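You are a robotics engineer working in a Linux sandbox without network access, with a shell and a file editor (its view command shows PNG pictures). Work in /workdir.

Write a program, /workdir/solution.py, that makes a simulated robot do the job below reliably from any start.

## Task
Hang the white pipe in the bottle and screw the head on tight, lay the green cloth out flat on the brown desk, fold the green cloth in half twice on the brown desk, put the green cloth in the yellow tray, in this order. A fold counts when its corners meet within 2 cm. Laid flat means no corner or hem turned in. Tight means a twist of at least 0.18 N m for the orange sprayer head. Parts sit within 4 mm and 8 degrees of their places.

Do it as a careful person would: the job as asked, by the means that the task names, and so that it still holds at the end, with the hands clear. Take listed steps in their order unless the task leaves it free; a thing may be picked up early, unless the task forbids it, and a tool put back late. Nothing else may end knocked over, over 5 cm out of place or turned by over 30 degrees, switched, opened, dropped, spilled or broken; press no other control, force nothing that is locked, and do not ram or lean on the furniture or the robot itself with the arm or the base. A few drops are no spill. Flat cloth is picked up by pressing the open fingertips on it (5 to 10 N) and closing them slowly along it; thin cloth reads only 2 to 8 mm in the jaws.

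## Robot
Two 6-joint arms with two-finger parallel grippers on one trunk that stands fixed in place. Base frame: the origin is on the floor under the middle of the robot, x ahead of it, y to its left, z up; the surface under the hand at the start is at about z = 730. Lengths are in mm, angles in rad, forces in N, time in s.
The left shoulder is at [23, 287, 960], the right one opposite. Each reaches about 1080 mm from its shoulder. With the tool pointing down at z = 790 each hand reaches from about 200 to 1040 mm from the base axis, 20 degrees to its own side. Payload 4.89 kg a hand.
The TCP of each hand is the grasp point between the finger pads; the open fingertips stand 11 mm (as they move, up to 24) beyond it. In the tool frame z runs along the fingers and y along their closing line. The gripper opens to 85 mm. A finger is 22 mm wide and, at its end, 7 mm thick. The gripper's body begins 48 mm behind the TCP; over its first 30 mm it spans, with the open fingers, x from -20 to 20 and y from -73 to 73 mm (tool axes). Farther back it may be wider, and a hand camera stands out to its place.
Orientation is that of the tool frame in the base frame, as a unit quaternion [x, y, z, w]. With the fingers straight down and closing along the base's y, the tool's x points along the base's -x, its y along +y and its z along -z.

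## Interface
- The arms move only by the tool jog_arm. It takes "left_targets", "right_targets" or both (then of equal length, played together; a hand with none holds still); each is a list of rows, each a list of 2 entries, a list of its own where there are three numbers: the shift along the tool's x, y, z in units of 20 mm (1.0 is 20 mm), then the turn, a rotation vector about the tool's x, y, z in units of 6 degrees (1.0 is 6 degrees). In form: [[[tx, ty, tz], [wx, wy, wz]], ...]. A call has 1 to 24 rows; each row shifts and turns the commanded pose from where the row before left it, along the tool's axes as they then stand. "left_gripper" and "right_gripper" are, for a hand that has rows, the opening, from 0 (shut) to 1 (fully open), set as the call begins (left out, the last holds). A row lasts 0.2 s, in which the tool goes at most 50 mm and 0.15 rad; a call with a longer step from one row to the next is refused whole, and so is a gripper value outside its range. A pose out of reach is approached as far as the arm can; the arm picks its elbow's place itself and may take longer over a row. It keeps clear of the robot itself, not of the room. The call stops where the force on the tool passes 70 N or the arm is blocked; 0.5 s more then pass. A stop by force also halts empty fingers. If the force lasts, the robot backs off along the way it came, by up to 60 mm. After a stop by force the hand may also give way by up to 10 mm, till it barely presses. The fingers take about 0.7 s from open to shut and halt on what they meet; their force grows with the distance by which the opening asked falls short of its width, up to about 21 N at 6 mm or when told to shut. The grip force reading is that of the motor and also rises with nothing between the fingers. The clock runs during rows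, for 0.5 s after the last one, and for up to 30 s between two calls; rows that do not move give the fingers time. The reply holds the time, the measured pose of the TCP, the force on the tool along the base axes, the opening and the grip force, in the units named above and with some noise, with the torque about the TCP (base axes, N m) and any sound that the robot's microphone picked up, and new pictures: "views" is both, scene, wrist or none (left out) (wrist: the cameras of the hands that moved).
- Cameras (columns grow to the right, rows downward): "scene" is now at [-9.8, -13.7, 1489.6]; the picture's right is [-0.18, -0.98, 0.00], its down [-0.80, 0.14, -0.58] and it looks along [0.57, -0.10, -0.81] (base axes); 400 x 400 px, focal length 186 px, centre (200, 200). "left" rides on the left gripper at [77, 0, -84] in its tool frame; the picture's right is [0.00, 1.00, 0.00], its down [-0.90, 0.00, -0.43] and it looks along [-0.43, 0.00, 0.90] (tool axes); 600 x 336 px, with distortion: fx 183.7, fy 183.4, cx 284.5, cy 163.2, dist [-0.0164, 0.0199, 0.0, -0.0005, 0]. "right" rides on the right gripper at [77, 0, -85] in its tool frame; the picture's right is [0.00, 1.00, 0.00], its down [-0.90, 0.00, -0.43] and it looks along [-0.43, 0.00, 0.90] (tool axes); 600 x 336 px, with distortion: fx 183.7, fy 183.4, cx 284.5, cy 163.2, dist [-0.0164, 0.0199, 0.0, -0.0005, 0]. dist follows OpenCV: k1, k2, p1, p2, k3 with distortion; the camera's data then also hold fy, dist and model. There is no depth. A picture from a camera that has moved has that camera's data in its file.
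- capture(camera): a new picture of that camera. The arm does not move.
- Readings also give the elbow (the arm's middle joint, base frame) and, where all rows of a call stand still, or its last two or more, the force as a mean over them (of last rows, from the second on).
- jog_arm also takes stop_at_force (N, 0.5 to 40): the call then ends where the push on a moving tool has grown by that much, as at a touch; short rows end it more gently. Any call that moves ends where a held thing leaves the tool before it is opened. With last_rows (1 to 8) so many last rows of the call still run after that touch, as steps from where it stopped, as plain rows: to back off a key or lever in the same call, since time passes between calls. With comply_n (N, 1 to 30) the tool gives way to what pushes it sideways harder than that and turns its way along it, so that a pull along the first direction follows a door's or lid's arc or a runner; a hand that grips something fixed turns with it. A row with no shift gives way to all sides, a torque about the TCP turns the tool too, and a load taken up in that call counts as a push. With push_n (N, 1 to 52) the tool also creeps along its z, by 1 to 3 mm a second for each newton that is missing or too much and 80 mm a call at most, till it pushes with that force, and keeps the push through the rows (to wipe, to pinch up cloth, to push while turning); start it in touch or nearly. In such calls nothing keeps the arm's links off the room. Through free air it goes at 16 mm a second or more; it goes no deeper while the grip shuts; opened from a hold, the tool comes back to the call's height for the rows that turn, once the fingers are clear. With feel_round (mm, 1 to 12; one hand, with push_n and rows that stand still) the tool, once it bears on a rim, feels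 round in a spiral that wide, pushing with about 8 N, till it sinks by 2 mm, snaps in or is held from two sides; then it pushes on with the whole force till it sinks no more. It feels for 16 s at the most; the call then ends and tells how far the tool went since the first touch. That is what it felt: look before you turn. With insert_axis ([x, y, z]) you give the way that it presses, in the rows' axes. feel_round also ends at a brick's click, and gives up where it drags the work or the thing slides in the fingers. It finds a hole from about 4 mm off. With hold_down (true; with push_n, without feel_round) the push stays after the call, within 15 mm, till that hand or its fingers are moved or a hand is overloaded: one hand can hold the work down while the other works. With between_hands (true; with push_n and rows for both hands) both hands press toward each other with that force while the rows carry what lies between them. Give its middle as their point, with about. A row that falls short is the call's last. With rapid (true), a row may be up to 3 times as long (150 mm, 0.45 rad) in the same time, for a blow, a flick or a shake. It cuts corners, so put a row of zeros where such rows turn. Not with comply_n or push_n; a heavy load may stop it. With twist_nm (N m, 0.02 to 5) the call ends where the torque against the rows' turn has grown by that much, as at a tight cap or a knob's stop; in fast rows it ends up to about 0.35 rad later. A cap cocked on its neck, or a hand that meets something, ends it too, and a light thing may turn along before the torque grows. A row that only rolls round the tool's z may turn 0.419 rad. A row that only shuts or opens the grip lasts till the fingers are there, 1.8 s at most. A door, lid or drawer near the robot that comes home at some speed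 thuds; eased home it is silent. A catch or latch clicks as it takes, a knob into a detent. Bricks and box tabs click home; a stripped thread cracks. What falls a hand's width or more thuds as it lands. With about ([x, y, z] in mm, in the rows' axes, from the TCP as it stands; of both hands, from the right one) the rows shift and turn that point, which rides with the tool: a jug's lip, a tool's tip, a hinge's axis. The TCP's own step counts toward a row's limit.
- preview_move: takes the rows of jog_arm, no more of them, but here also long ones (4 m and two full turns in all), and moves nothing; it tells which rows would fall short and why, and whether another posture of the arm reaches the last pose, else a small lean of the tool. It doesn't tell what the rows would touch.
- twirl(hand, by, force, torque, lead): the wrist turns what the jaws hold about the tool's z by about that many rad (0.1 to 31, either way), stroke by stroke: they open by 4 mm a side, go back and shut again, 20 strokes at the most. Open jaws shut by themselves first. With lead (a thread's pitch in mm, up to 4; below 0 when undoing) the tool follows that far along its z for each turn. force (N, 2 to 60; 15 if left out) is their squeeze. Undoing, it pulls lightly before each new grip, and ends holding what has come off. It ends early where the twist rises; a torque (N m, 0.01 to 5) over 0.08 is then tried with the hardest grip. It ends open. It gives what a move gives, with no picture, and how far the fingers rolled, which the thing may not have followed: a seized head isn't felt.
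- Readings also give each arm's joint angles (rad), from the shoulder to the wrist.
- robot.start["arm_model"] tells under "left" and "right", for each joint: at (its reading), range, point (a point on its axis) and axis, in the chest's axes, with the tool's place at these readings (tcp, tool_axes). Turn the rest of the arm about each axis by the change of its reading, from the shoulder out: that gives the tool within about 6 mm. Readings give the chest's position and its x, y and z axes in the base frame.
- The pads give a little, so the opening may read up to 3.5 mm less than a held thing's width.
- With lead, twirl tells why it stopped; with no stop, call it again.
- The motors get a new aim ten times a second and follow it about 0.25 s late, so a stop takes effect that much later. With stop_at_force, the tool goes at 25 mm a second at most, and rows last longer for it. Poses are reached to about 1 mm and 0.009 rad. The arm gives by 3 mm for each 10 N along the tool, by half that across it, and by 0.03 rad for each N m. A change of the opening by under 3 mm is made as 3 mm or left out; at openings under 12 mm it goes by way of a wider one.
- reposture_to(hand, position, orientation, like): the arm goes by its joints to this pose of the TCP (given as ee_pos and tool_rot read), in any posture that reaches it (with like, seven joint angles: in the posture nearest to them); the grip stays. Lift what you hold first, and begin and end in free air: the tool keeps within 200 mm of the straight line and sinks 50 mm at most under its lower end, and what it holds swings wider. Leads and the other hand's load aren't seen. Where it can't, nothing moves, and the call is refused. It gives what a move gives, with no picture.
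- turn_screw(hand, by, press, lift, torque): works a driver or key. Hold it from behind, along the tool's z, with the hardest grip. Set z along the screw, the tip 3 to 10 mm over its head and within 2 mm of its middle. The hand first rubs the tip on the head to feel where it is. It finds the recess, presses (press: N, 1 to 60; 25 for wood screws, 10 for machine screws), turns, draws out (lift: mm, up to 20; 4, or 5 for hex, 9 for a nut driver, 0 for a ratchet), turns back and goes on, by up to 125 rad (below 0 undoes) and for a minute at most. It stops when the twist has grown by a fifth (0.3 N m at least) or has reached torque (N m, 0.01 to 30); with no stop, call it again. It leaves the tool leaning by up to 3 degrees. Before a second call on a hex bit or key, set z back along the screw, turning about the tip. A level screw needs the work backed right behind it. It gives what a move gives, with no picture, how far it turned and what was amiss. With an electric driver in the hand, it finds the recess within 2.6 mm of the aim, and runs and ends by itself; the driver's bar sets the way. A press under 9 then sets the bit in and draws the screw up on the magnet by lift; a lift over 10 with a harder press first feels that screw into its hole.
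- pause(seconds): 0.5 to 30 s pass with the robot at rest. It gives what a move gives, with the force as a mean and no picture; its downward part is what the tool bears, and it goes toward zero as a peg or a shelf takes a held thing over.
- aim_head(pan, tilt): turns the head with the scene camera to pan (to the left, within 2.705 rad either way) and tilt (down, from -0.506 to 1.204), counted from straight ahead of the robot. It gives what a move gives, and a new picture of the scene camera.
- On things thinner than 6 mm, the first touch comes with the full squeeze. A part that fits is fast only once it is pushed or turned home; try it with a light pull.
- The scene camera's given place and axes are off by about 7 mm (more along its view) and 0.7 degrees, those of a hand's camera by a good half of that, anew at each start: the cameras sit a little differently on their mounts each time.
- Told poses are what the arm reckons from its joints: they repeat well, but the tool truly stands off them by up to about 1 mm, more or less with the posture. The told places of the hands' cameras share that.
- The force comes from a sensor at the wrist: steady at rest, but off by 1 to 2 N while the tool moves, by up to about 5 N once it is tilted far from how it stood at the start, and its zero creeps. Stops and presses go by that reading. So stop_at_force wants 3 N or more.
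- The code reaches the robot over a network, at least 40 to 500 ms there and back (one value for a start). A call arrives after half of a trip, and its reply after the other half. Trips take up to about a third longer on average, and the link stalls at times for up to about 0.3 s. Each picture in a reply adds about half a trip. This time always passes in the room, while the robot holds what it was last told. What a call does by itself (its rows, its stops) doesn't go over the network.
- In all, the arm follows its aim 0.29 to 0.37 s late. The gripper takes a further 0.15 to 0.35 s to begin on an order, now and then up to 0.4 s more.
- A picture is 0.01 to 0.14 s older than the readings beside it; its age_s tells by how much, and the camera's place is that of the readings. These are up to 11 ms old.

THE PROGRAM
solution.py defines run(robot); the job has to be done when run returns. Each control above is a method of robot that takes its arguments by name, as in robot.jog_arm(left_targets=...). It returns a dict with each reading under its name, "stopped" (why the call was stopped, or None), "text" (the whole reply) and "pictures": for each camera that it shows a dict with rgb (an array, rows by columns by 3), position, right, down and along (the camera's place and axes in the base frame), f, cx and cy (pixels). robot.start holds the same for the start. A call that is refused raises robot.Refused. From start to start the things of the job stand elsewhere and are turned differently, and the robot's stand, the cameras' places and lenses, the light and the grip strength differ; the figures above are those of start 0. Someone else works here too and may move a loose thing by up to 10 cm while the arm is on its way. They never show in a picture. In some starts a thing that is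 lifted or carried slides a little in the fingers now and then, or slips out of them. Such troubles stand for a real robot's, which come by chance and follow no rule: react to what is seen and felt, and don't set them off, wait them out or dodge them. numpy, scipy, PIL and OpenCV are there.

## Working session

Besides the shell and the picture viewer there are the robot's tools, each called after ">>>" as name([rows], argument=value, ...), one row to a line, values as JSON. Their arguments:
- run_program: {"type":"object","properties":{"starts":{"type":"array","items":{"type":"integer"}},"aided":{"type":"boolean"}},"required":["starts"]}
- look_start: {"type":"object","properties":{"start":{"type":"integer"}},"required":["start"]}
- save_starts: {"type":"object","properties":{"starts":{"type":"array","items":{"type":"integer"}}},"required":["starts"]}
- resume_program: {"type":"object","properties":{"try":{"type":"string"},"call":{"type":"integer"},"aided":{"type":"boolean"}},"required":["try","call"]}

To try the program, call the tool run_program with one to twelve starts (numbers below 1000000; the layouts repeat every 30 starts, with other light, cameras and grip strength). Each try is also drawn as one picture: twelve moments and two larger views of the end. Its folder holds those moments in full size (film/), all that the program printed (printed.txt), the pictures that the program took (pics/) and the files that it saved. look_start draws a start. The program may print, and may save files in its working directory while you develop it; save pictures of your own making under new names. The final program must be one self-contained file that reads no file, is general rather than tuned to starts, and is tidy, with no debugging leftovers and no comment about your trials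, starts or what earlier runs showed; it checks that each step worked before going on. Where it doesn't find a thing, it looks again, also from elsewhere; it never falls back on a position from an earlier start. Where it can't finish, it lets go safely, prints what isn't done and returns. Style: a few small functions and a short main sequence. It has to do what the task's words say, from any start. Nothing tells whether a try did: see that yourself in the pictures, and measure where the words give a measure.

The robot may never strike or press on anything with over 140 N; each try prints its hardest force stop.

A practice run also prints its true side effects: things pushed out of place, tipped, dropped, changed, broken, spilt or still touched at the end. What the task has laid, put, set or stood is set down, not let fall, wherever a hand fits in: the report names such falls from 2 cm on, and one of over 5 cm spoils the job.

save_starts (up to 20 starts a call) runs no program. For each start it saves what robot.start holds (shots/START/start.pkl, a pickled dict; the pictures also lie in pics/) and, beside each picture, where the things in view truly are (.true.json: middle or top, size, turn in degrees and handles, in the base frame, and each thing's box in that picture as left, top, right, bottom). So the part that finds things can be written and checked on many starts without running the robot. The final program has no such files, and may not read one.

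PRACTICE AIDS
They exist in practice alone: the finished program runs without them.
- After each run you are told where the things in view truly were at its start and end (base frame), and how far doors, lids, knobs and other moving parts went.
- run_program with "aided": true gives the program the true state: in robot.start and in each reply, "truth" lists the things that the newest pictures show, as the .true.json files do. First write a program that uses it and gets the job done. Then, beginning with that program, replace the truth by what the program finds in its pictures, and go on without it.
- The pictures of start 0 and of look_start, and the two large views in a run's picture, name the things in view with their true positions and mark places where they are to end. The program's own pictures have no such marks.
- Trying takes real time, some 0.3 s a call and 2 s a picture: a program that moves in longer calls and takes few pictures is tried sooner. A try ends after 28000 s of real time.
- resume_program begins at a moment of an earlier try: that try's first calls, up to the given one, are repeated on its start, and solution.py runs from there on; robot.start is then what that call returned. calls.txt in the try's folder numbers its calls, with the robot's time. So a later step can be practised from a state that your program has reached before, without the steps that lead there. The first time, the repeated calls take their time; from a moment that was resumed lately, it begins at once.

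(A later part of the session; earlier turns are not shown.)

View /workdir/tmp/m.png

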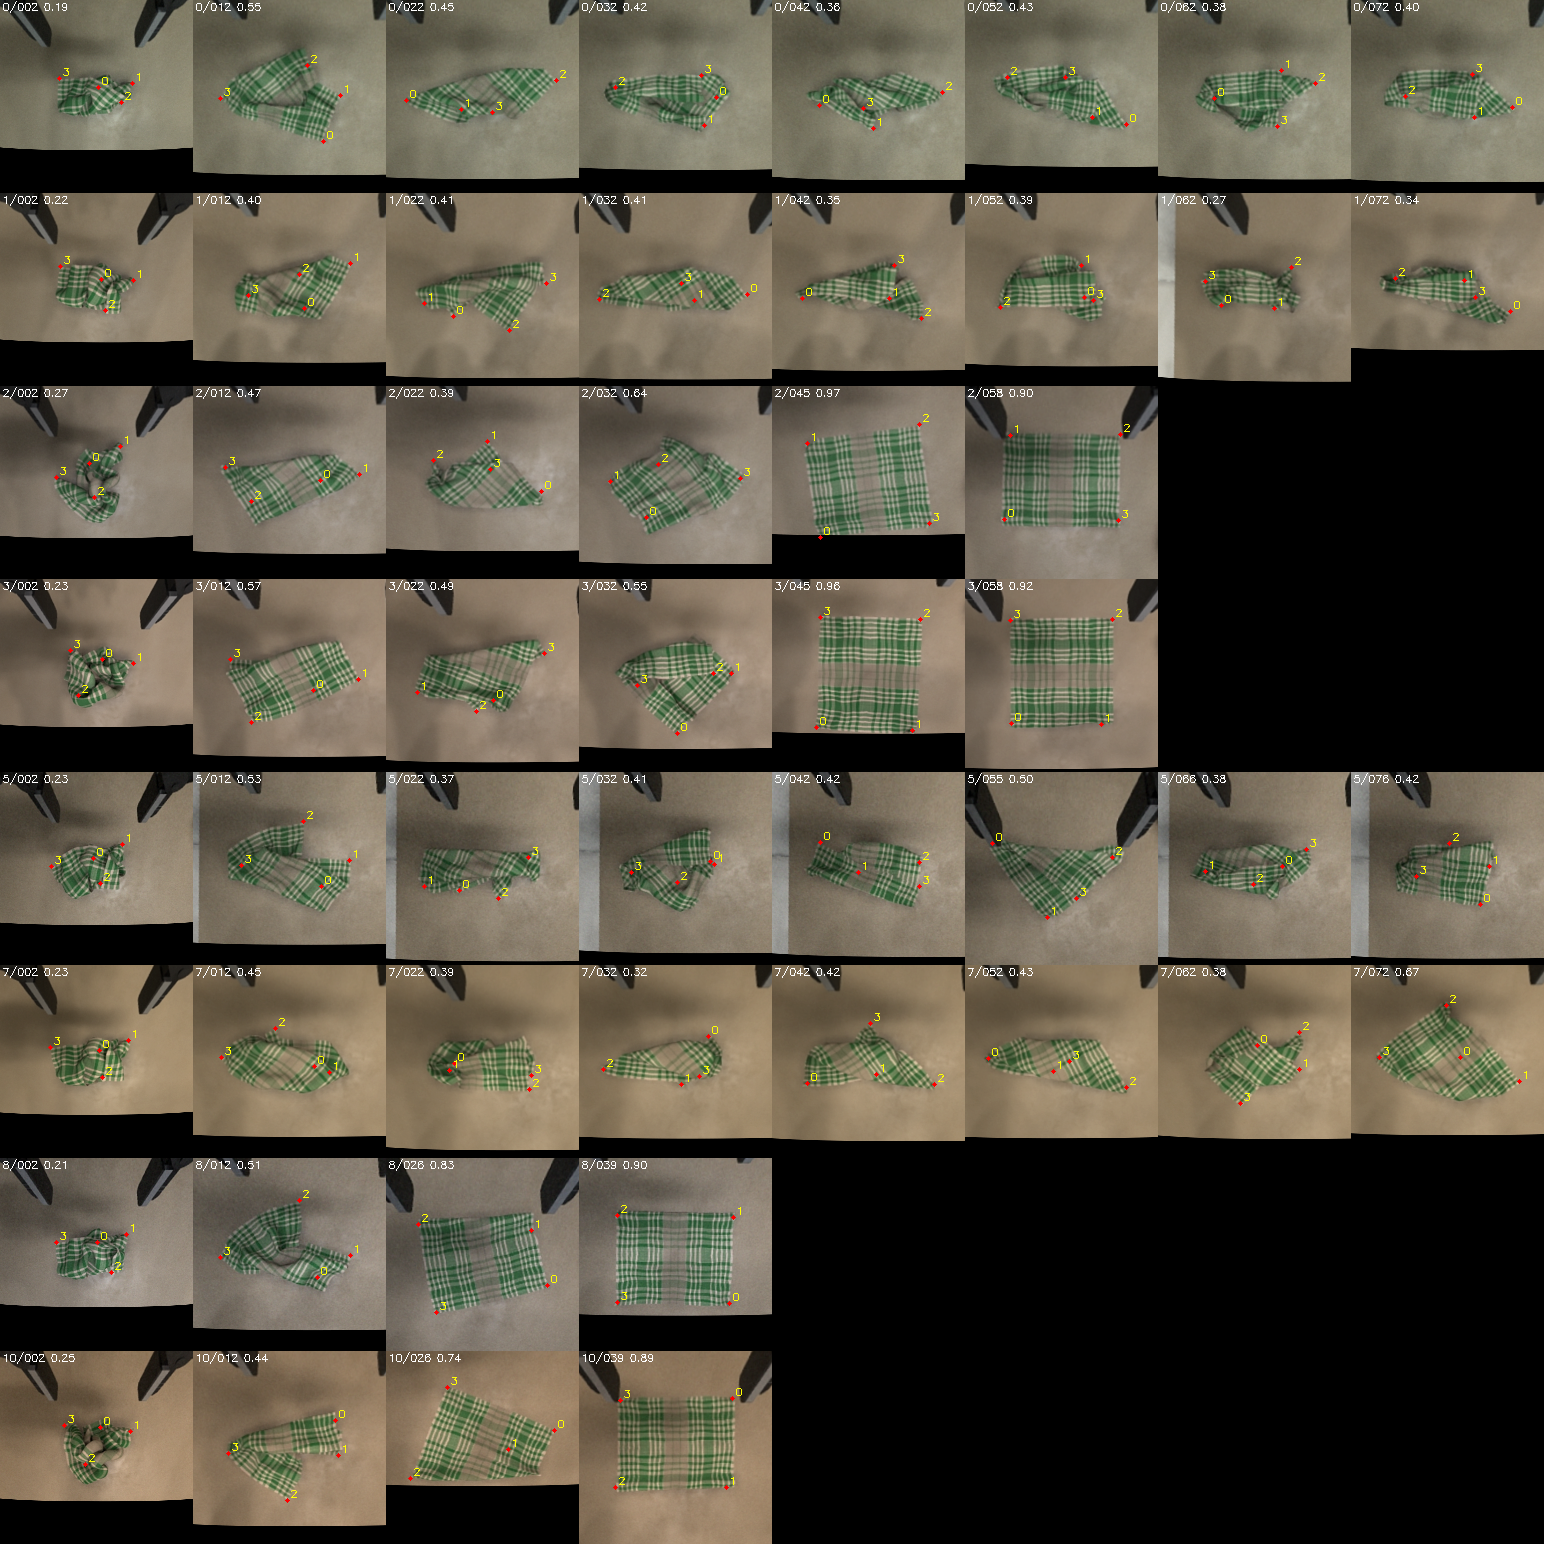

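```bash
cd /workdir; ls; ls dev; wc -l dev/*.py
```

```text
__pycache__
dev
pics
runs
shots
solution.py
start0
tmp
base.py
cl.py
cloth.py
core.py
dbg.py
e1.py
e10.py
e11.py
e12.py
e13.py
e14.py
e15.py
e16.py
e17.py
e2.py
e3.py
e4.py
e5.py
e6.py
e7.py
e8.py
e9.py
kin_test.py
last.sh
lg.sh
mk.sh
mont.py
ortho.py
pics.sh
pre.py
see.py
sheet.py
t_c.py
t_cal.py
t_cal2.py
t_cal3.py
t_g.py
t_p.py
tlib.py
   53 dev/base.py
   38 dev/cl.py
   89 dev/cloth.py
  220 dev/core.py
   45 dev/dbg.py
   24 dev/e1.py
   23 dev/e10.py
    7 dev/e11.py
   24 dev/e12.py
   16 dev/e13.py
   15 dev/e14.py
    9 dev/e15.py
   20 dev/e16.py
   17 dev/e17.py
   25 dev/e2.py
   27 dev/e3.py
   27 dev/e4.py
   69 dev/e5.py
   33 dev/e6.py
   22 dev/e7.py
   11 dev/e8.py
   22 dev/e9.py
   19 dev/kin_test.py
   18 dev/mont.py
   25 dev/ortho.py
   12 dev/pre.py
  147 dev/see.py
   21 dev/sheet.py
   15 dev/t_c.py
   37 dev/t_cal.py
   29 dev/t_cal2.py
   41 dev/t_cal3.py
    8 dev/t_g.py
   18 dev/t_p.py
   22 dev/tlib.py
 1248 total
```

```bash
cd /workdir/dev; cat core.py see.py
```

```text
from collections import namedtuple
from itertools import combinations

import cv2
import numpy as np
from scipy import ndimage
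from scipy.optimize import least_squares
from scipy.spatial.transform import Rotation as Rot

UP = np.array([0.0, 0.0, 1.0])
HANDS = ("left", "right")
SIDE = {"left": 1, "right": -1}
STILL = [[0, 0, 0], [0, 0, 0]]
CAMERA_AT = np.array([77.0, 0.0, -84.5])
CAMERA_PITCH = 0.444


class Trouble(Exception):
    """A step that could not be done."""


def unit(v):
    v = np.asarray(v, float)
    return v / max(np.linalg.norm(v), 1e-9)


def dist(a, b):
    return float(np.linalg.norm(np.subtract(a, b)))


def way(angle):
    return np.array([np.cos(angle), np.sin(angle), 0.0])


def bearing(v):
    return float(np.arctan2(v[1], v[0]))


def wrap(angle):
    return (angle + np.pi) % (2 * np.pi) - np.pi


def at(p, z):
    return np.array([p[0], p[1], z], float)


def turn(rotvec):
    return Rot.from_rotvec(rotvec).as_matrix()


def tool_down(heading, lean=(0, 0, 0)):
    """Fingers down, camera side towards `heading`; the wrist then leans over by the level vector `lean` (rad)."""
    return turn(np.cross(UP, lean)) @ np.column_stack([way(heading), -way(heading + np.pi / 2), -UP])


def heading_and_lean(R):
    """The inverse of tool_down."""
    back = -R[:, 2]
    lean = unit(back * [1, 1, 0]) * np.arccos(np.clip(back[2], -1, 1))
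    return bearing(turn(-np.cross(UP, lean)) @ R[:, 0]), lean


def posture(hand, p, R):
    """For a tool pose: the arm's stretch, its last two joint angles, and the wrist's and forearm's ends."""
    base = np.array([60.0, 420.0 * SIDE[hand], 960.0])
    wrist = p - 242 * R[:, 2]
    w = wrist - base
    swing = bearing(w) + SIDE[hand] * np.arcsin(min(134 / np.hypot(w[0], w[1]), 1))
    across = way(swing + np.pi / 2)
    link = unit(np.cross(R[:, 2], across))
    forearm = wrist - 100 * link + 127 * SIDE[hand] * across
    roll = np.arctan2(np.cross(-link, R[:, 0]) @ R[:, 2], -link @ R[:, 0])
    return dist(forearm, base), np.arccos(np.clip(R[:, 2] @ across, -1, 1)), roll, wrist, forearm


def reachable(hand, p, R):
    stretch, bend, roll, _, _ = posture(hand, p, R)
    return 230 < stretch < 800 and 0.3 < bend < np.pi - 0.3 and abs(roll) < 2.9


def glide(hand, start, end, n):
    """n poses from start to end, rolling the way that keeps the wrist inside its range."""
    (p0, R0), (p1, R1) = start, end
    (h0, lean0), (h1, lean1) = heading_and_lean(R0), heading_and_lean(R1)
    roll = posture(hand, p0, R0)[2] - posture(hand, p1, R1)[2]
    h1 = h0 + roll + wrap(h1 - h0 - roll)
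    return [(p0 + (p1 - p0) * s, tool_down(h0 + (h1 - h0) * s, lean0 + (lean1 - lean0) * s))
            for s in np.arange(1, n + 1) / n]


def to_rows(start, poses):
    rows = []
    for (p0, R0), (p1, R1) in zip([start] + poses, poses):
        rows.append([(R0.T @ (p1 - p0) / 20).tolist(),
                     (Rot.from_matrix(R0.T @ R1).as_rotvec(degrees=True) / 6).tolist()])
    return rows


class Rig:
    """The robot with its newest readings, moved by poses in the base frame."""

    def __init__(self, robot):
        self.robot = robot
        self.now = robot.start
        self.camera_shift = {hand: np.zeros(3) for hand in HANDS}

    def pose(self, hand):
        return np.array(self.now[hand + "_ee_pos"]), Rot.from_quat(self.now[hand + "_tool_rot"]).as_matrix()

    def width(self, hand):
        return self.now[hand + "_width"]

    def force(self, hand):
        return np.array(self.now[hand + "_ft_force"])

    def jog(self, rows, grip=None, **options):
        """Plays {hand: rows}; tells whether they ran to their end."""
        for hand, mm in (grip or {}).items():
            options[hand + "_gripper"] = float(np.clip(mm / 85, 0, 1))
        for first in range(0, len(next(iter(rows.values()))), 24):
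            targets = {hand + "_targets": r[first:first + 24] for hand, r in rows.items()}
            self.now = self.robot.jog_arm(**targets, **options)
            if self.now["stopped"]:
                return False
        return True

    def travel(self, routes, step=40, grip=None, **options):
        """Moves the hands together through {hand: [(position, rotation or None), ...]}."""
        poses = {hand: [self.pose(hand)] for hand in routes}
        for goals in zip(*routes.values()):
            legs, n = {}, 1
            for hand, (p, R) in zip(routes, goals):
                start = poses[hand][-1]
                legs[hand] = start, (np.asarray(p, float), start[1] if R is None else R)
                probe = np.array(to_rows(start, glide(hand, *legs[hand], 12)))
                shift, spin = 12 * np.linalg.norm(probe, axis=2).max(axis=0)
                n = max(n, int(np.ceil(max(shift * 20 / step, spin / 1.35))))
            for hand in routes:
                poses[hand] += glide(hand, *legs[hand], n)
        return self.jog({hand: to_rows(p[0], p[1:]) for hand, p in poses.items()}, grip, **options)

    def go(self, hand, p, R=None, grip=None, **options):
        return self.travel({hand: [(p, R)]}, grip=None if grip is None else {hand: grip}, **options)

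    def shift(self, hand, by, **options):
        return self.go(hand, self.pose(hand)[0] + by, **options)

    def settle(self, hand, p, R, grip=None):
        """Goes to a pose and takes out what is left of the error."""
        self.go(hand, p, R, grip)
        self.go(hand, p, R)

    def grip(self, hand, mm, rows=1, **options):
        self.jog({hand: [STILL] * rows}, {hand: mm}, **options)
        return self.width(hand)

    def look(self, hand):
        p, R = self.pose(hand)
        view = View(self.robot.capture(camera=hand)["pictures"][hand], R @ self.camera_shift[hand])
        for part in gripper_parts(self.width(hand)):
            view.hide(p + part @ R.T)
        return view

    def look_from(self, hand, eye, heading, pitch=0.0, grip=None):
        self.go(hand, *camera_pose(eye, heading, pitch), grip=grip)
        return self.look(hand)


def gripper_parts(opening):
    """Corner points of both fingers and the palm (tool frame)."""
    y, tip = opening / 2, 25 - 14 * (opening / 85) ** 3
    finger = np.array([[x, a, z] for x in (-14, 14) for a, z in
                       ((y - 2, tip), (y + 11, tip), (y + 40, tip - 52), (80, -62), (y - 4, -45))])
    return finger, finger * [1, -1, 1], lattice([-38, 38], [-45, 45], [-55, -70])


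def camera_pose(eye, heading, pitch=0.0):
    """The tool pose that puts its camera at `eye`, looking `pitch` away from straight down."""
    R = tool_down(heading, way(heading) * (pitch - CAMERA_PITCH))
    return np.asarray(eye, float) - R @ CAMERA_AT, R


class View:
    """A picture and the geometry of its camera."""

    def __init__(self, picture, shift=0.0):
        self.rgb = np.asarray(picture["rgb"])
        self.eye = np.array(picture["position"], float) + shift
        self.axes = np.array([picture["right"], picture["down"], picture["along"]], float)
        f = picture["f"]
        self.K = np.array([[f, 0, picture["cx"]], [0, picture.get("fy", f), picture["cy"]], [0, 0, 1]])
        self.lens = np.array(picture.get("dist", np.zeros(5)), float)
        self.clear = np.ones(self.rgb.shape[:2], np.float32)

    def pixels(self, points):
        c = (np.asarray(points, float) - self.eye) @ self.axes.T
        depth = np.maximum(c[..., 2], 1e-3)
        x, y = c[..., 0] / depth, c[..., 1] / depth
        k1, k2, p1, p2, k3 = self.lens
        r2 = np.minimum(x * x + y * y, 5.0)
        gain = 1 + r2 * (k1 + r2 * (k2 + r2 * k3))
        x, y = x * gain + 2 * p1 * x * y + p2 * (r2 + 2 * x * x), y * gain + p1 * (r2 + 2 * y * y) + 2 * p2 * x * y
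        return np.stack([self.K[0, 0] * x + self.K[0, 2], self.K[1, 1] * y + self.K[1, 2]], -1)

    def hide(self, points):
        cv2.fillConvexPoly(self.clear, cv2.convexHull(self.pixels(points).astype(np.int32)), 0)

    def rays(self, pixels):
        xy = cv2.undistortPoints(np.asarray(pixels, float).reshape(-1, 1, 2), self.K, self.lens)[:, 0]
        return np.column_stack([xy, np.ones(len(xy))]) @ self.axes

    def on_plane(self, pixels, z):
        rays = self.rays(pixels)
        return self.eye + rays * ((z - self.eye[2]) / rays[:, 2])[:, None]

    def sample(self, points, image=None):
        uv = np.clip(self.pixels(points), -1e4, 1e4).astype(np.float32)
        return cv2.remap(self.rgb if image is None else image, uv[..., 0], uv[..., 1], cv2.INTER_LINEAR)




# ---- Seeing

DESK = 730.0


def smooth(image, sigma):
    return cv2.GaussianBlur(np.asarray(image, np.float32), (0, 0), sigma)


def disc(radius):
    return cv2.getStructuringElement(cv2.MORPH_ELLIPSE, (2 * radius + 1,) * 2)


def lattice(*axes):
    return np.stack(np.meshgrid(*axes, indexing="ij"), -1).reshape(-1, len(axes))


def climb(score, start, steps, rounds=4):
    """The parameters near `start` with the best score; `score` rates many rows of parameters at once."""
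    best, steps = np.array(start, float), np.array(steps, float)
    for _ in range(rounds):
        trials = best + lattice(*[np.arange(-3, 4)] * len(best)) * steps
        scores = score(trials)
        best, steps = trials[np.argmax(scores)], steps / 2.5
    return best, float(scores.max())


def finger_outline(margin):
    """Points along the edges of both open finger pads, `margin` outside them (tool frame)."""
    x, y, z = 11 + margin, 42.5 - margin, 7.5 + margin
    edges = [([x, 44, z], [x, 47.5, z]), ([9, y, z], [-9, y, z]), ([-x, y, 5], [-x, y, -19])]
    half = np.vstack([np.linspace(a, b, 10) for a, b in edges])
    return np.vstack([half, half * [1, -1, 1]])


def camera_error(view, p, R):
    """How far the camera sits off its told place (tool frame), from where the open fingers show."""
    light = np.log(smooth(view.rgb.mean(2), 0.6) + 8)

    def contrast(shifts, margin=0.7, cap=2.0):
        outer, inner = (view.sample(p + (finger_outline(m) - shifts[:, None]) @ R.T, light) for m in (margin, -margin))
        return np.minimum(outer - inner, cap).mean(1)

    trials = lattice(np.arange(-11, 12), np.arange(-11, 12), np.arange(-18, 19, 1.5))
    return climb(contrast, trials[np.argmax(contrast(trials, 1.2, 0.5))], [0.5, 0.5, 0.8])[0]


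class Plan:
    """A level square of the room as a view shows it from above; rows run along x, columns along y."""

    def __init__(self, view, centre, half, z, pitch):
        self.origin, self.pitch = at(centre, z) - [half, half, 0], pitch
        n = int(2 * half / pitch) + 1
        self.points = self.place(np.indices((n, n)).transpose(1, 2, 0))
        self.rgb = view.sample(self.points).astype(np.float32)
        self.seen = view.sample(self.points, view.clear) > 0.99

    def place(self, cells):
        cells = np.asarray(cells, float)
        return self.origin + np.concatenate([cells, 0 * cells[..., :1]], -1) * self.pitch

    def read(self, image, points):
        cells = (np.asarray(points)[..., :2] - self.origin[:2]) / self.pitch
        return ndimage.map_coordinates(image, np.moveaxis(cells, -1, 0), order=1, output=np.float32)


def placed(shape, poses):
    """The flat points of `shape` moved by each of the poses (x, y, angle)."""
    c, s = np.cos(poses[:, 2:3]), np.sin(poses[:, 2:3])
    u, v = np.transpose(shape)[:2]
    return np.stack([poses[:, :1] + c * u - s * v, poses[:, 1:2] + s * u + c * v], -1)


def likeness(samples, pattern):
    """The correlation of each row of samples with a pattern."""
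    samples = samples - samples.mean(-1, keepdims=True)
    return samples @ unit(pattern - pattern.mean()) / (np.linalg.norm(samples, axis=-1) + 1e-6)


Corner = namedtuple("Corner", "fit place sides")


class Cloth:
    """The cloth as one view shows it: the desk points it covers, and those of its own corners that lie open."""

    def __init__(self, view, around):
        self.plan = plan = Plan(view, around, 330, DESK + 2, 2.0)
        rgb = smooth(plan.rgb, 0.5) + 4
        green, blue = np.log(rgb[..., 1] / rgb[..., 0]), np.log(rgb[..., 2] / rgb[..., 0])
        plain = plan.seen & (green < np.median(green[plan.seen]))
        green, blue = green - np.median(green[plain]), blue - np.median(blue[plain])
        green = (green - 0.6 * np.maximum(smooth(blue, 1), 0)) * plan.seen
        strong = smooth(green, 1.5) > 0.15
        self.found = strong.sum() > 150
        if self.found:
            self.green = green / np.percentile(green[strong], 80)
            self.mask = self.outline()
            self.points = plan.place(np.argwhere(self.mask))
            self.middle = self.points.mean(0)
            self.hull = cv2.convexHull(self.points[:, :2].astype(np.float32))

    def outline(self):
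        mask = cv2.morphologyEx((smooth(self.green, 0.7) > 0.3).astype(np.uint8), cv2.MORPH_CLOSE, disc(3))
        labels, n = ndimage.label(mask)
        weight = ndimage.sum(self.green > 0.6, labels, np.arange(1, n + 1))
        near = np.unique(labels[ndimage.distance_transform_edt(labels != 1 + np.argmax(weight)) < 42])
        mask = np.isin(labels, [k for k in near if k and weight[k - 1] > 15]).astype(np.uint8)
        return cv2.morphologyEx(mask, cv2.MORPH_CLOSE, disc(36))

    def corner_fit(self, poses, mirror):
        """How well the plaid fits a corner at each pose, the angle being that of the short side."""
        inside = lattice(np.arange(2, 48, 3.0), np.arange(2, 50, 3.0))
        rim = np.array([p for a in range(-8, 45, 6) for b in (-5, -11) for p in ((a, b), (b, a))])
        u, v = inside.T
        plaid = 0.7 * np.cos(2 * np.pi * (u - 15.5) / 16.3) * (u > 6) - np.cos(2 * np.pi * (v - 1.5) / 13.5)
        cloth, desk = (self.plan.read(self.green, placed(s * [1, mirror], poses)) for s in (inside, rim))
        return likeness(cloth, plaid) - 2 * np.maximum(desk - 0.1, 0).mean(1)

    def corners(self):
        """The open corners, best first, each with the ways along its short and its long side."""
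        found = []
        edge = max(cv2.findContours(self.mask, cv2.RETR_EXTERNAL, cv2.CHAIN_APPROX_NONE)[0], key=len)
        for point in self.plan.place(cv2.approxPolyDP(edge, 4, True)[:, 0, ::-1]):
            near = self.points[np.linalg.norm(self.points - point, axis=1) < 35]
            if len(near) > 420:
                continue
            for mirror in (1, -1):
                angle = bearing(near.mean(0) - point) - mirror * np.pi / 4
                trials = [*point[:2], angle] + lattice(*[np.arange(-12, 13, 3)] * 2, np.arange(-0.5, 0.55, 0.125))
                start = trials[np.argmax(self.corner_fit(trials, mirror))]
                pose, fit = climb(lambda poses: self.corner_fit(poses, mirror), start, [0.8, 0.8, 0.03], 1)
                corner = Corner(fit, at(pose, DESK), (way(pose[2]), way(pose[2] + mirror * np.pi / 2)))
                if not self.surrounds(corner.place + 15 * corner.sides[0] - 25 * corner.sides[1]):
                    found.append(corner)
        found.sort(key=lambda corner: -corner.fit)
        return [c for k, c in enumerate(found) if c.fit > 0.3 and all(dist(c.place, b.place) > 35 for b in found[:k])]

    def surrounds(self, point):
        return cv2.pointPolygonTest(self.hull, (float(point[0]), float(point[1])), False) > 0

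    def tip(self, direction):
        """The outermost point of the cloth in a direction, and the way from there into the cloth."""
        reach = self.points @ direction
        tip = self.points[reach > reach.max() - 2].mean(0)
        return tip, unit(self.points[np.linalg.norm(self.points - tip, axis=1) < 45].mean(0) - tip)
```

```bash
cd /workdir/dev; cat cloth.py pre.py dbg.py e16.py e17.py; cat tlib.py sheet.py lg.sh mk.sh
```

```text
# ---- The cloth

SIDES = (280.0, 318.0)
TOUCH = DESK + 25
NEAR, FAR = 345.0, 685.0
X, Y = way(0), way(np.pi / 2)
PARK = {"left": ([430, 480, 1100], tool_down(np.pi)), "right": ([430, -300, 1100], tool_down(np.pi))}


def across(direction, prefer=np.pi):
    """The tool rotation whose jaws close along a level direction."""
    heading = bearing(direction) + np.pi / 2
    return tool_down(min((heading, heading + np.pi), key=lambda h: abs(wrap(h - prefer))))


def pinch(rig, spots, opening=42):
    """Pinches up the cloth at {hand: (point, rotation)}; tells whether every hand holds it."""
    rig.travel({h: [(at(rig.pose(h)[0], max(rig.pose(h)[0][2], 860)), None), (at(p, 860), R), (at(p, TOUCH + 12), R)]
                for h, (p, R) in spots.items()}, grip={h: opening for h in spots})
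    for hand, (p, R) in spots.items():
        rig.go(hand, at(p, TOUCH - 12), R, step=4, stop_at_force=4)
    rig.jog({h: [STILL] * 5 for h in spots}, {h: 0 for h in spots}, push_n=7)
    rig.travel({h: [(rig.pose(h)[0] + 12 * UP, None)] for h in spots}, step=4, grip={h: 0 for h in spots})
    return all(rig.width(h) > 0.5 for h in spots)


def let_go(rig, hands, opening=50):
    rig.jog({h: [STILL] * 2 for h in hands}, {h: opening for h in hands})
    rig.travel({h: [(rig.pose(h)[0] + 90 * UP, None)] for h in hands})


def survey(rig, around, height=420):
    return Cloth(rig.look_from("left", at(around, DESK + height), np.pi, 0.25, grip=85), around)


def trail(rig, y, point, inward, heading):
    """Lets the cloth hang from one point and draws it out along the desk."""
    if pinch(rig, {"left": (point, across(inward))}):
        R = tool_down(heading)
        path = [(-150, 420), (-140, 370), (20, 215), (160, 70), (225, 6)]
        rig.travel({"left": [(at(point, 900), None)] + [([510, y + s, TOUCH + z], R) for s, z in path]}, step=28)
    let_go(rig, ["left"])


def open_edge(corners):
    """The best two corners that share a side: ({hand: (corner, way to the other, way into the cloth)}, side)."""
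    pairs = []
    for pair in combinations([c for c in corners if c.fit > 0.55], 2):
        a, b = sorted(pair, key=lambda c: -c.place[1])
        chord = b.place - a.place
        for k in (0, 1):
            straight = min(a.sides[k] @ unit(chord), -b.sides[k] @ unit(chord))
            if straight > 0.75 and 170 < np.linalg.norm(chord) < SIDES[k] + 20:
                holds = {h: (c.place, c.sides[k], c.sides[1 - k]) for h, c in zip(HANDS, (a, b))}
                pairs.append((a.fit + b.fit + straight, holds, k))
    return max(pairs, key=lambda pair: pair[0])[1:] if pairs else None


def sweep(rig, y, spins, drop, ahead):
    """Lifts the cloth held by both hands, pulls it taut along y, and draws it down onto the desk along x."""
    poses = {h: rig.pose(h) for h in HANDS}
    middle = (poses["left"][0] + poses["right"][0]) / 2
    span, top = dist(poses["left"][0], poses["right"][0]), TOUCH + drop + 20
    end = FAR if ahead > 0 else NEAR
    start = end - ahead * (drop + 30)
    rig.travel({h: [(at(middle + (p - middle) * 0.92, TOUCH + drop / 2), None),
                    ([start, y + SIDE[h] * span * 0.45, top], turn(UP * spins[h]) @ R)]
                for h, (p, R) in poses.items()}, step=25)
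    rig.travel({h: [([start, y + SIDE[h] * 165, top], None)] for h in HANDS}, step=3, stop_at_force=3)
    half = dist(rig.pose("left")[0], rig.pose("right")[0]) / 2 - 2
    path = [(0, drop - 15), (0.45, drop * 0.48), (0.82, drop * 0.13), (1, 4)]
    rig.travel({h: [([start + (end - start) * s, y + SIDE[h] * half, TOUCH + z], None) for s, z in path]
                for h in HANDS}, step=25)
    return 2 * half


def spread(rig, y, holds, side):
    """Takes one side of the cloth by its corners and lays the cloth out from it."""
    spots, spins, ahead = {}, {}, 0
    for hand, (place, along, inward) in holds.items():
        spins[hand] = wrap(bearing(-SIDE[hand] * Y) - bearing(along))
        spots[hand] = place + 14 * along + 15 * inward, tool_down(bearing(-along))
        ahead -= turn(UP * spins[hand]) @ inward @ X
    if pinch(rig, spots):
        log('span', sweep(rig, y, spins, SIDES[1 - side] - 30, 1 if ahead > 0.5 else -1), 'ahead', ahead)
    let_go(rig, HANDS)
    rig.go("right", *PARK["right"])
def begin(robot):
    robot = Spy(robot); rig = Rig(robot); robot.rig = rig
    if 'left' in robot.start.get('pictures', {}) and robot.start['t'] == 0:
        for h in HANDS: rig.camera_shift[h] = camera_error(View(robot.start['pictures'][h]), *rig.pose(h))
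    else:
        for h in HANDS:
            if rig.width(h) > 80: rig.camera_shift[h] = camera_error(rig.look(h), *rig.pose(h))
    log('shift', *rig.camera_shift.values())
    return robot, rig
def work_y(robot):
    t = robot.truth['yellow tray']; a = np.radians(t['yaw'])
    return max(t['centre'][1] + 135 * abs(np.sin(a)) + 113 * abs(np.cos(a)) + 250, 80)
import pickle, os, sys, time, traceback
def things(r):
    return {x['name']: x for x in r.get('truth') or []}
def fmt(x):
    if isinstance(x, np.ndarray): return str(np.round(x, 1).tolist())
    if isinstance(x, (float, np.floating)): return '%.2f' % x
    return str(x)
def log(*a):
    with open('log.txt', 'a') as f: print(*[fmt(x) for x in a], file=f)
def extra(r):
    return [l[:200] for l in r['text'].split('\n') if not l.startswith(('left_', 'right_', 'chest', 'head pan', 't:', 'right joints', 'left joints', 'stops so far'))]
def truth_line(r):
    T = things(r); out = []
    for k in ('small bottle', 'suction pipe', 'orange sprayer head', 'yellow tray'):
        if k in T: out.append('%s %s y%d t%d' % (k.split()[-1], [int(v) for v in T[k]['centre']], T[k]['yaw'], T[k]['tilt']))
    c = T.get('green cloth')
    if c: out.append('cloth %s %.2f top %d' % ([[int(v) for v in p] for p in c['own_corners']], c['lies_open'], c['top_z']))
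    return out
class Spy:
    def __init__(s, robot):
        s.r = robot; s.start = robot.start; s.Refused = robot.Refused; s.n = 0; s.seen = {}; s.last = robot.start; s.truth = things(robot.start)
    def __getattr__(s, name):
        def call(**kw):
            r = getattr(s.r, name)(**kw); s.n += 1
            f = sys._getframe(1); who = []
            while f is not None:
                if f.f_code.co_filename.endswith('solution.py') and f.f_code.co_name not in ('jog', 'travel', 'go', 'shift', 'run', 'look', 'main', '<listcomp>'): who.append(f.f_code.co_name)
                f = f.f_back
            who = '<'.join(who[:3])
            s.truth.update(things(r))
            if name == 'capture':
                cam = kw['camera']
                pickle.dump(dict(pic=r['pictures'][cam], truth=things(r), who=who, cam=cam, **({'shift': s.rig.camera_shift[cam]} if getattr(s.__dict__.get('rig'), 'camera_shift', {}).get(cam, np.zeros(1)).any() else {}), now={k: v for k, v in s.last.items() if k.startswith(('left_', 'right_'))}), open('c%03d.pkl' % s.n, 'wb'))
                log('#%d' % s.n, 'capture', cam, who)
            elif 't' in r and 'left_ee_pos' in r:
                s.last = r
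                hs = [h for h in HANDS if h + '_targets' in kw or kw.get('hand') == h]
                log('#%d' % s.n, 't%.0f' % r['t'], who, {k: v for k, v in kw.items() if not k.endswith('_targets')} or '', *['%s %s F%s Tz%.2f w%.1f g%.0f' % (h[0], r[h + '_ee_pos'], [round(v) for v in r[h + '_ft_force']], r[h + '_torque'][2], r[h + '_width'], r[h + '_grasp_force']) for h in hs], *extra(r))
            else: log('#%d' % s.n, name, who, r['text'][:300].replace('\n', ' | '))
            new = [l for l in truth_line(r) if s.seen.get(l.split()[0]) != l]
            for l in new: s.seen[l.split()[0]] = l
            if new: log('      =', *new)
            return r
        return call

def run(robot):
    robot, rig = begin(robot); y = work_y(robot); Y = way(np.pi / 2); X = way(0)
    c = np.array(robot.truth['green cloth']['centre'])
    P = survey(rig, 'left', c, 280)
    tip, inward = tip_of(P, unit([.4, 1, 0])); log('tip', tip, inward)
    pinch(rig, {'left': (tip + inward * 20, across(inward))})
    R = tool_down(np.pi)
    rig.travel({'left': [(at(rig.pose('left')[0], 900), None), ([480, y - 140, 1175], R), ([480, y - 130, 1125], R), ([480, y + 30, 980], R), ([480, y + 200, 880], R)]}, step=28)
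    P = survey(rig, 'right', [480, y - 130, 0], 260)
    tip, inward = tip_of(P, -Y); log('tip', tip, inward)
    pinch(rig, {'right': (tip + inward * 20, across(inward))})
    log('span', sweep(rig, y, 215, NEAR + 20, NEAR + 250))
    let_go(rig, ['right'])
    P = survey(rig, 'right', [NEAR + 130, y - 60, 0], 330)
    tip, inward = tip_of(P, -X); log('tip', tip, inward)
    pinch(rig, {'right': (tip + inward * 18, across(inward, np.pi * .75))})
    log('span', sweep(rig, y, 310, FAR, NEAR))
    let_go(rig, HANDS)
    rig.go('right', *PARK['right'], grip=85)
    P = survey(rig, 'left', [500, y, 0])
def run(robot):
    robot, rig = begin(robot); y = work_y(robot)
    around = np.array(robot.truth['green cloth']['centre']); height = 280; sweeps = 0
    for k in range(7):
        cloth = survey(rig, around, height); corners = cloth.corners(); height = 420; around = [515, y, 0]
        log('corners', *[np.r_[c.fit * 100, c.place[:2]].astype(int) for c in corners])
        if robot.truth['green cloth']['lies_open'] > 0.985 or sweeps == 2: break
        edge = open_edge(corners)
        if edge:
            spread(rig, y, *edge); sweeps += 1
        elif corners and corners[0].fit > 0.65:
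            c = corners[0]; inward = unit(c.sides[0] + c.sides[1])
            trail(rig, y, c.place + 20 * inward, inward, np.pi / 2 if k % 2 else np.pi)
        else:
            tip, inward = cloth.tip(unit([0.4, 1 if k == 0 else -1, 0]))
            trail(rig, y, tip + 20 * inward, inward, np.pi / 2 if k % 2 else np.pi)
    else: survey(rig, around)
import pickle, glob, copy, sys, os
exec(open('/workdir/dev/core.py').read()); exec(open('/workdir/dev/see.py').read())
np.set_printoptions(precision=1, suppress=True, linewidth=170)
_cal = {}
def start_cal(s, h):
    if (s, h) not in _cal:
        d = pickle.load(open(f'/workdir/shots/{s}/start.pkl', 'rb'))
        _cal[s, h] = camera_error(View(d['pictures'][h]), np.array(d[h + '_ee_pos']), Rot.from_quat(d[h + '_tool_rot']).as_matrix())
    return _cal[s, h]
def load(f):
    d = pickle.load(open(f, 'rb')); h = d['cam']; s = int(f.split('_start')[1].split('/')[0])
    if h == 'scene': return View(d['pic']), None, None, d['truth'], d
    p, R = np.array(d['now'][h + '_ee_pos']), Rot.from_quat(d['now'][h + '_tool_rot']).as_matrix()
    sh = d['shift'] if 'shift' in d else start_cal(s, h)
    v = View(d['pic'], R @ sh)
    for part in gripper_parts(d['now'][h + '_width']): v.hide(p + part @ R.T)
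    return v, p, R, d['truth'], d
def tile(ims, cols, out='/workdir/tmp/m.png'):
    ims = [np.clip(i if i.ndim == 3 else np.dstack([i] * 3), 0, 255).astype(np.uint8) for i in ims]
    H, W = max(i.shape[0] for i in ims), max(i.shape[1] for i in ims); M = np.zeros((H * ((len(ims) + cols - 1) // cols), W * cols, 3), np.uint8)
    for k, im in enumerate(ims): M[k // cols * H:k // cols * H + im.shape[0], k % cols * W:k % cols * W + im.shape[1]] = im
    cv2.imwrite(out, M[..., ::-1])
#!/usr/bin/env python3
"""sheet.py run cols pitch half [who-substring] [starts]: top views of the survey captures, one row per start"""
exec(open('/workdir/dev/tlib.py').read())
run, cols, pitch, half = sys.argv[1], int(sys.argv[2]), float(sys.argv[3]), float(sys.argv[4]); key = sys.argv[5] if len(sys.argv) > 5 else 'survey'
ims = []
for r in sorted(glob.glob(f'/workdir/runs/{run}_start*'), key=lambda r: int(r.split('start')[1])):
    if len(sys.argv) > 6 and r.split('start')[1] not in sys.argv[6].split(','): continue
    row = []
    for f in sorted(glob.glob(r + '/c*.pkl')):
        d = pickle.load(open(f, 'rb'))
        if key not in d['who'] or d['cam'] == 'scene': continue
        v, p, R, T, d = load(f); c = T.get('green cloth')
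        ctr = np.array(c['centre'] if c else v.eye, float); P = Plan(v, ctr, half, 731, pitch)
        im = np.ascontiguousarray(np.clip(P.rgb[::-1, ::-1] * 115 / max(np.median(P.rgb[P.seen]), 30), 0, 255).astype(np.uint8))
        for i, k in enumerate(c['own_corners'] if c else []):
            u = (int((ctr[1] + half - k[1]) / pitch), int((ctr[0] + half - k[0]) / pitch))
            cv2.circle(im, u, 2, (255, 0, 0), -1); cv2.putText(im, str(i), (u[0] + 3, u[1] - 3), 0, .35, (255, 255, 0))
        cv2.putText(im, r.split('start')[1] + '/' + f[-7:-4] + (' %.2f' % c['lies_open'] if c else ''), (2, 10), 0, .35, (255, 255, 255)); row.append(im)
    if cols > 0: ims += (row + [np.zeros((1, 1, 3))] * cols)[:cols] if len(row) <= cols else row[-cols:]
    else: ims += row
tile(ims, int(os.environ.get('W', abs(cols))))
#!/bin/bash
# lg.sh run start 'sed range' : compact log
grep -v -e capture -e "look_from" /workdir/runs/$1_start$2/log.txt | sed -e 's/= bottle.*cloth/= cloth/' -e "s/{'[^}]*}//" -e 's/stopped in row.*as was asked[^a-z].*/STOP/' -e '/^#/s/Tz[-0-9.]* //g' -e '/^#/s/\.[0-9]\([],]\)/\1/g' -e 's/, /,/g' -e 's/^ *//' | cut -c1-${C:-170} | sed -n "${3:-p}"
#!/bin/bash
cd /workdir/dev; cat "$@" > ../solution.py; python3 -m py_compile ../solution.py
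```

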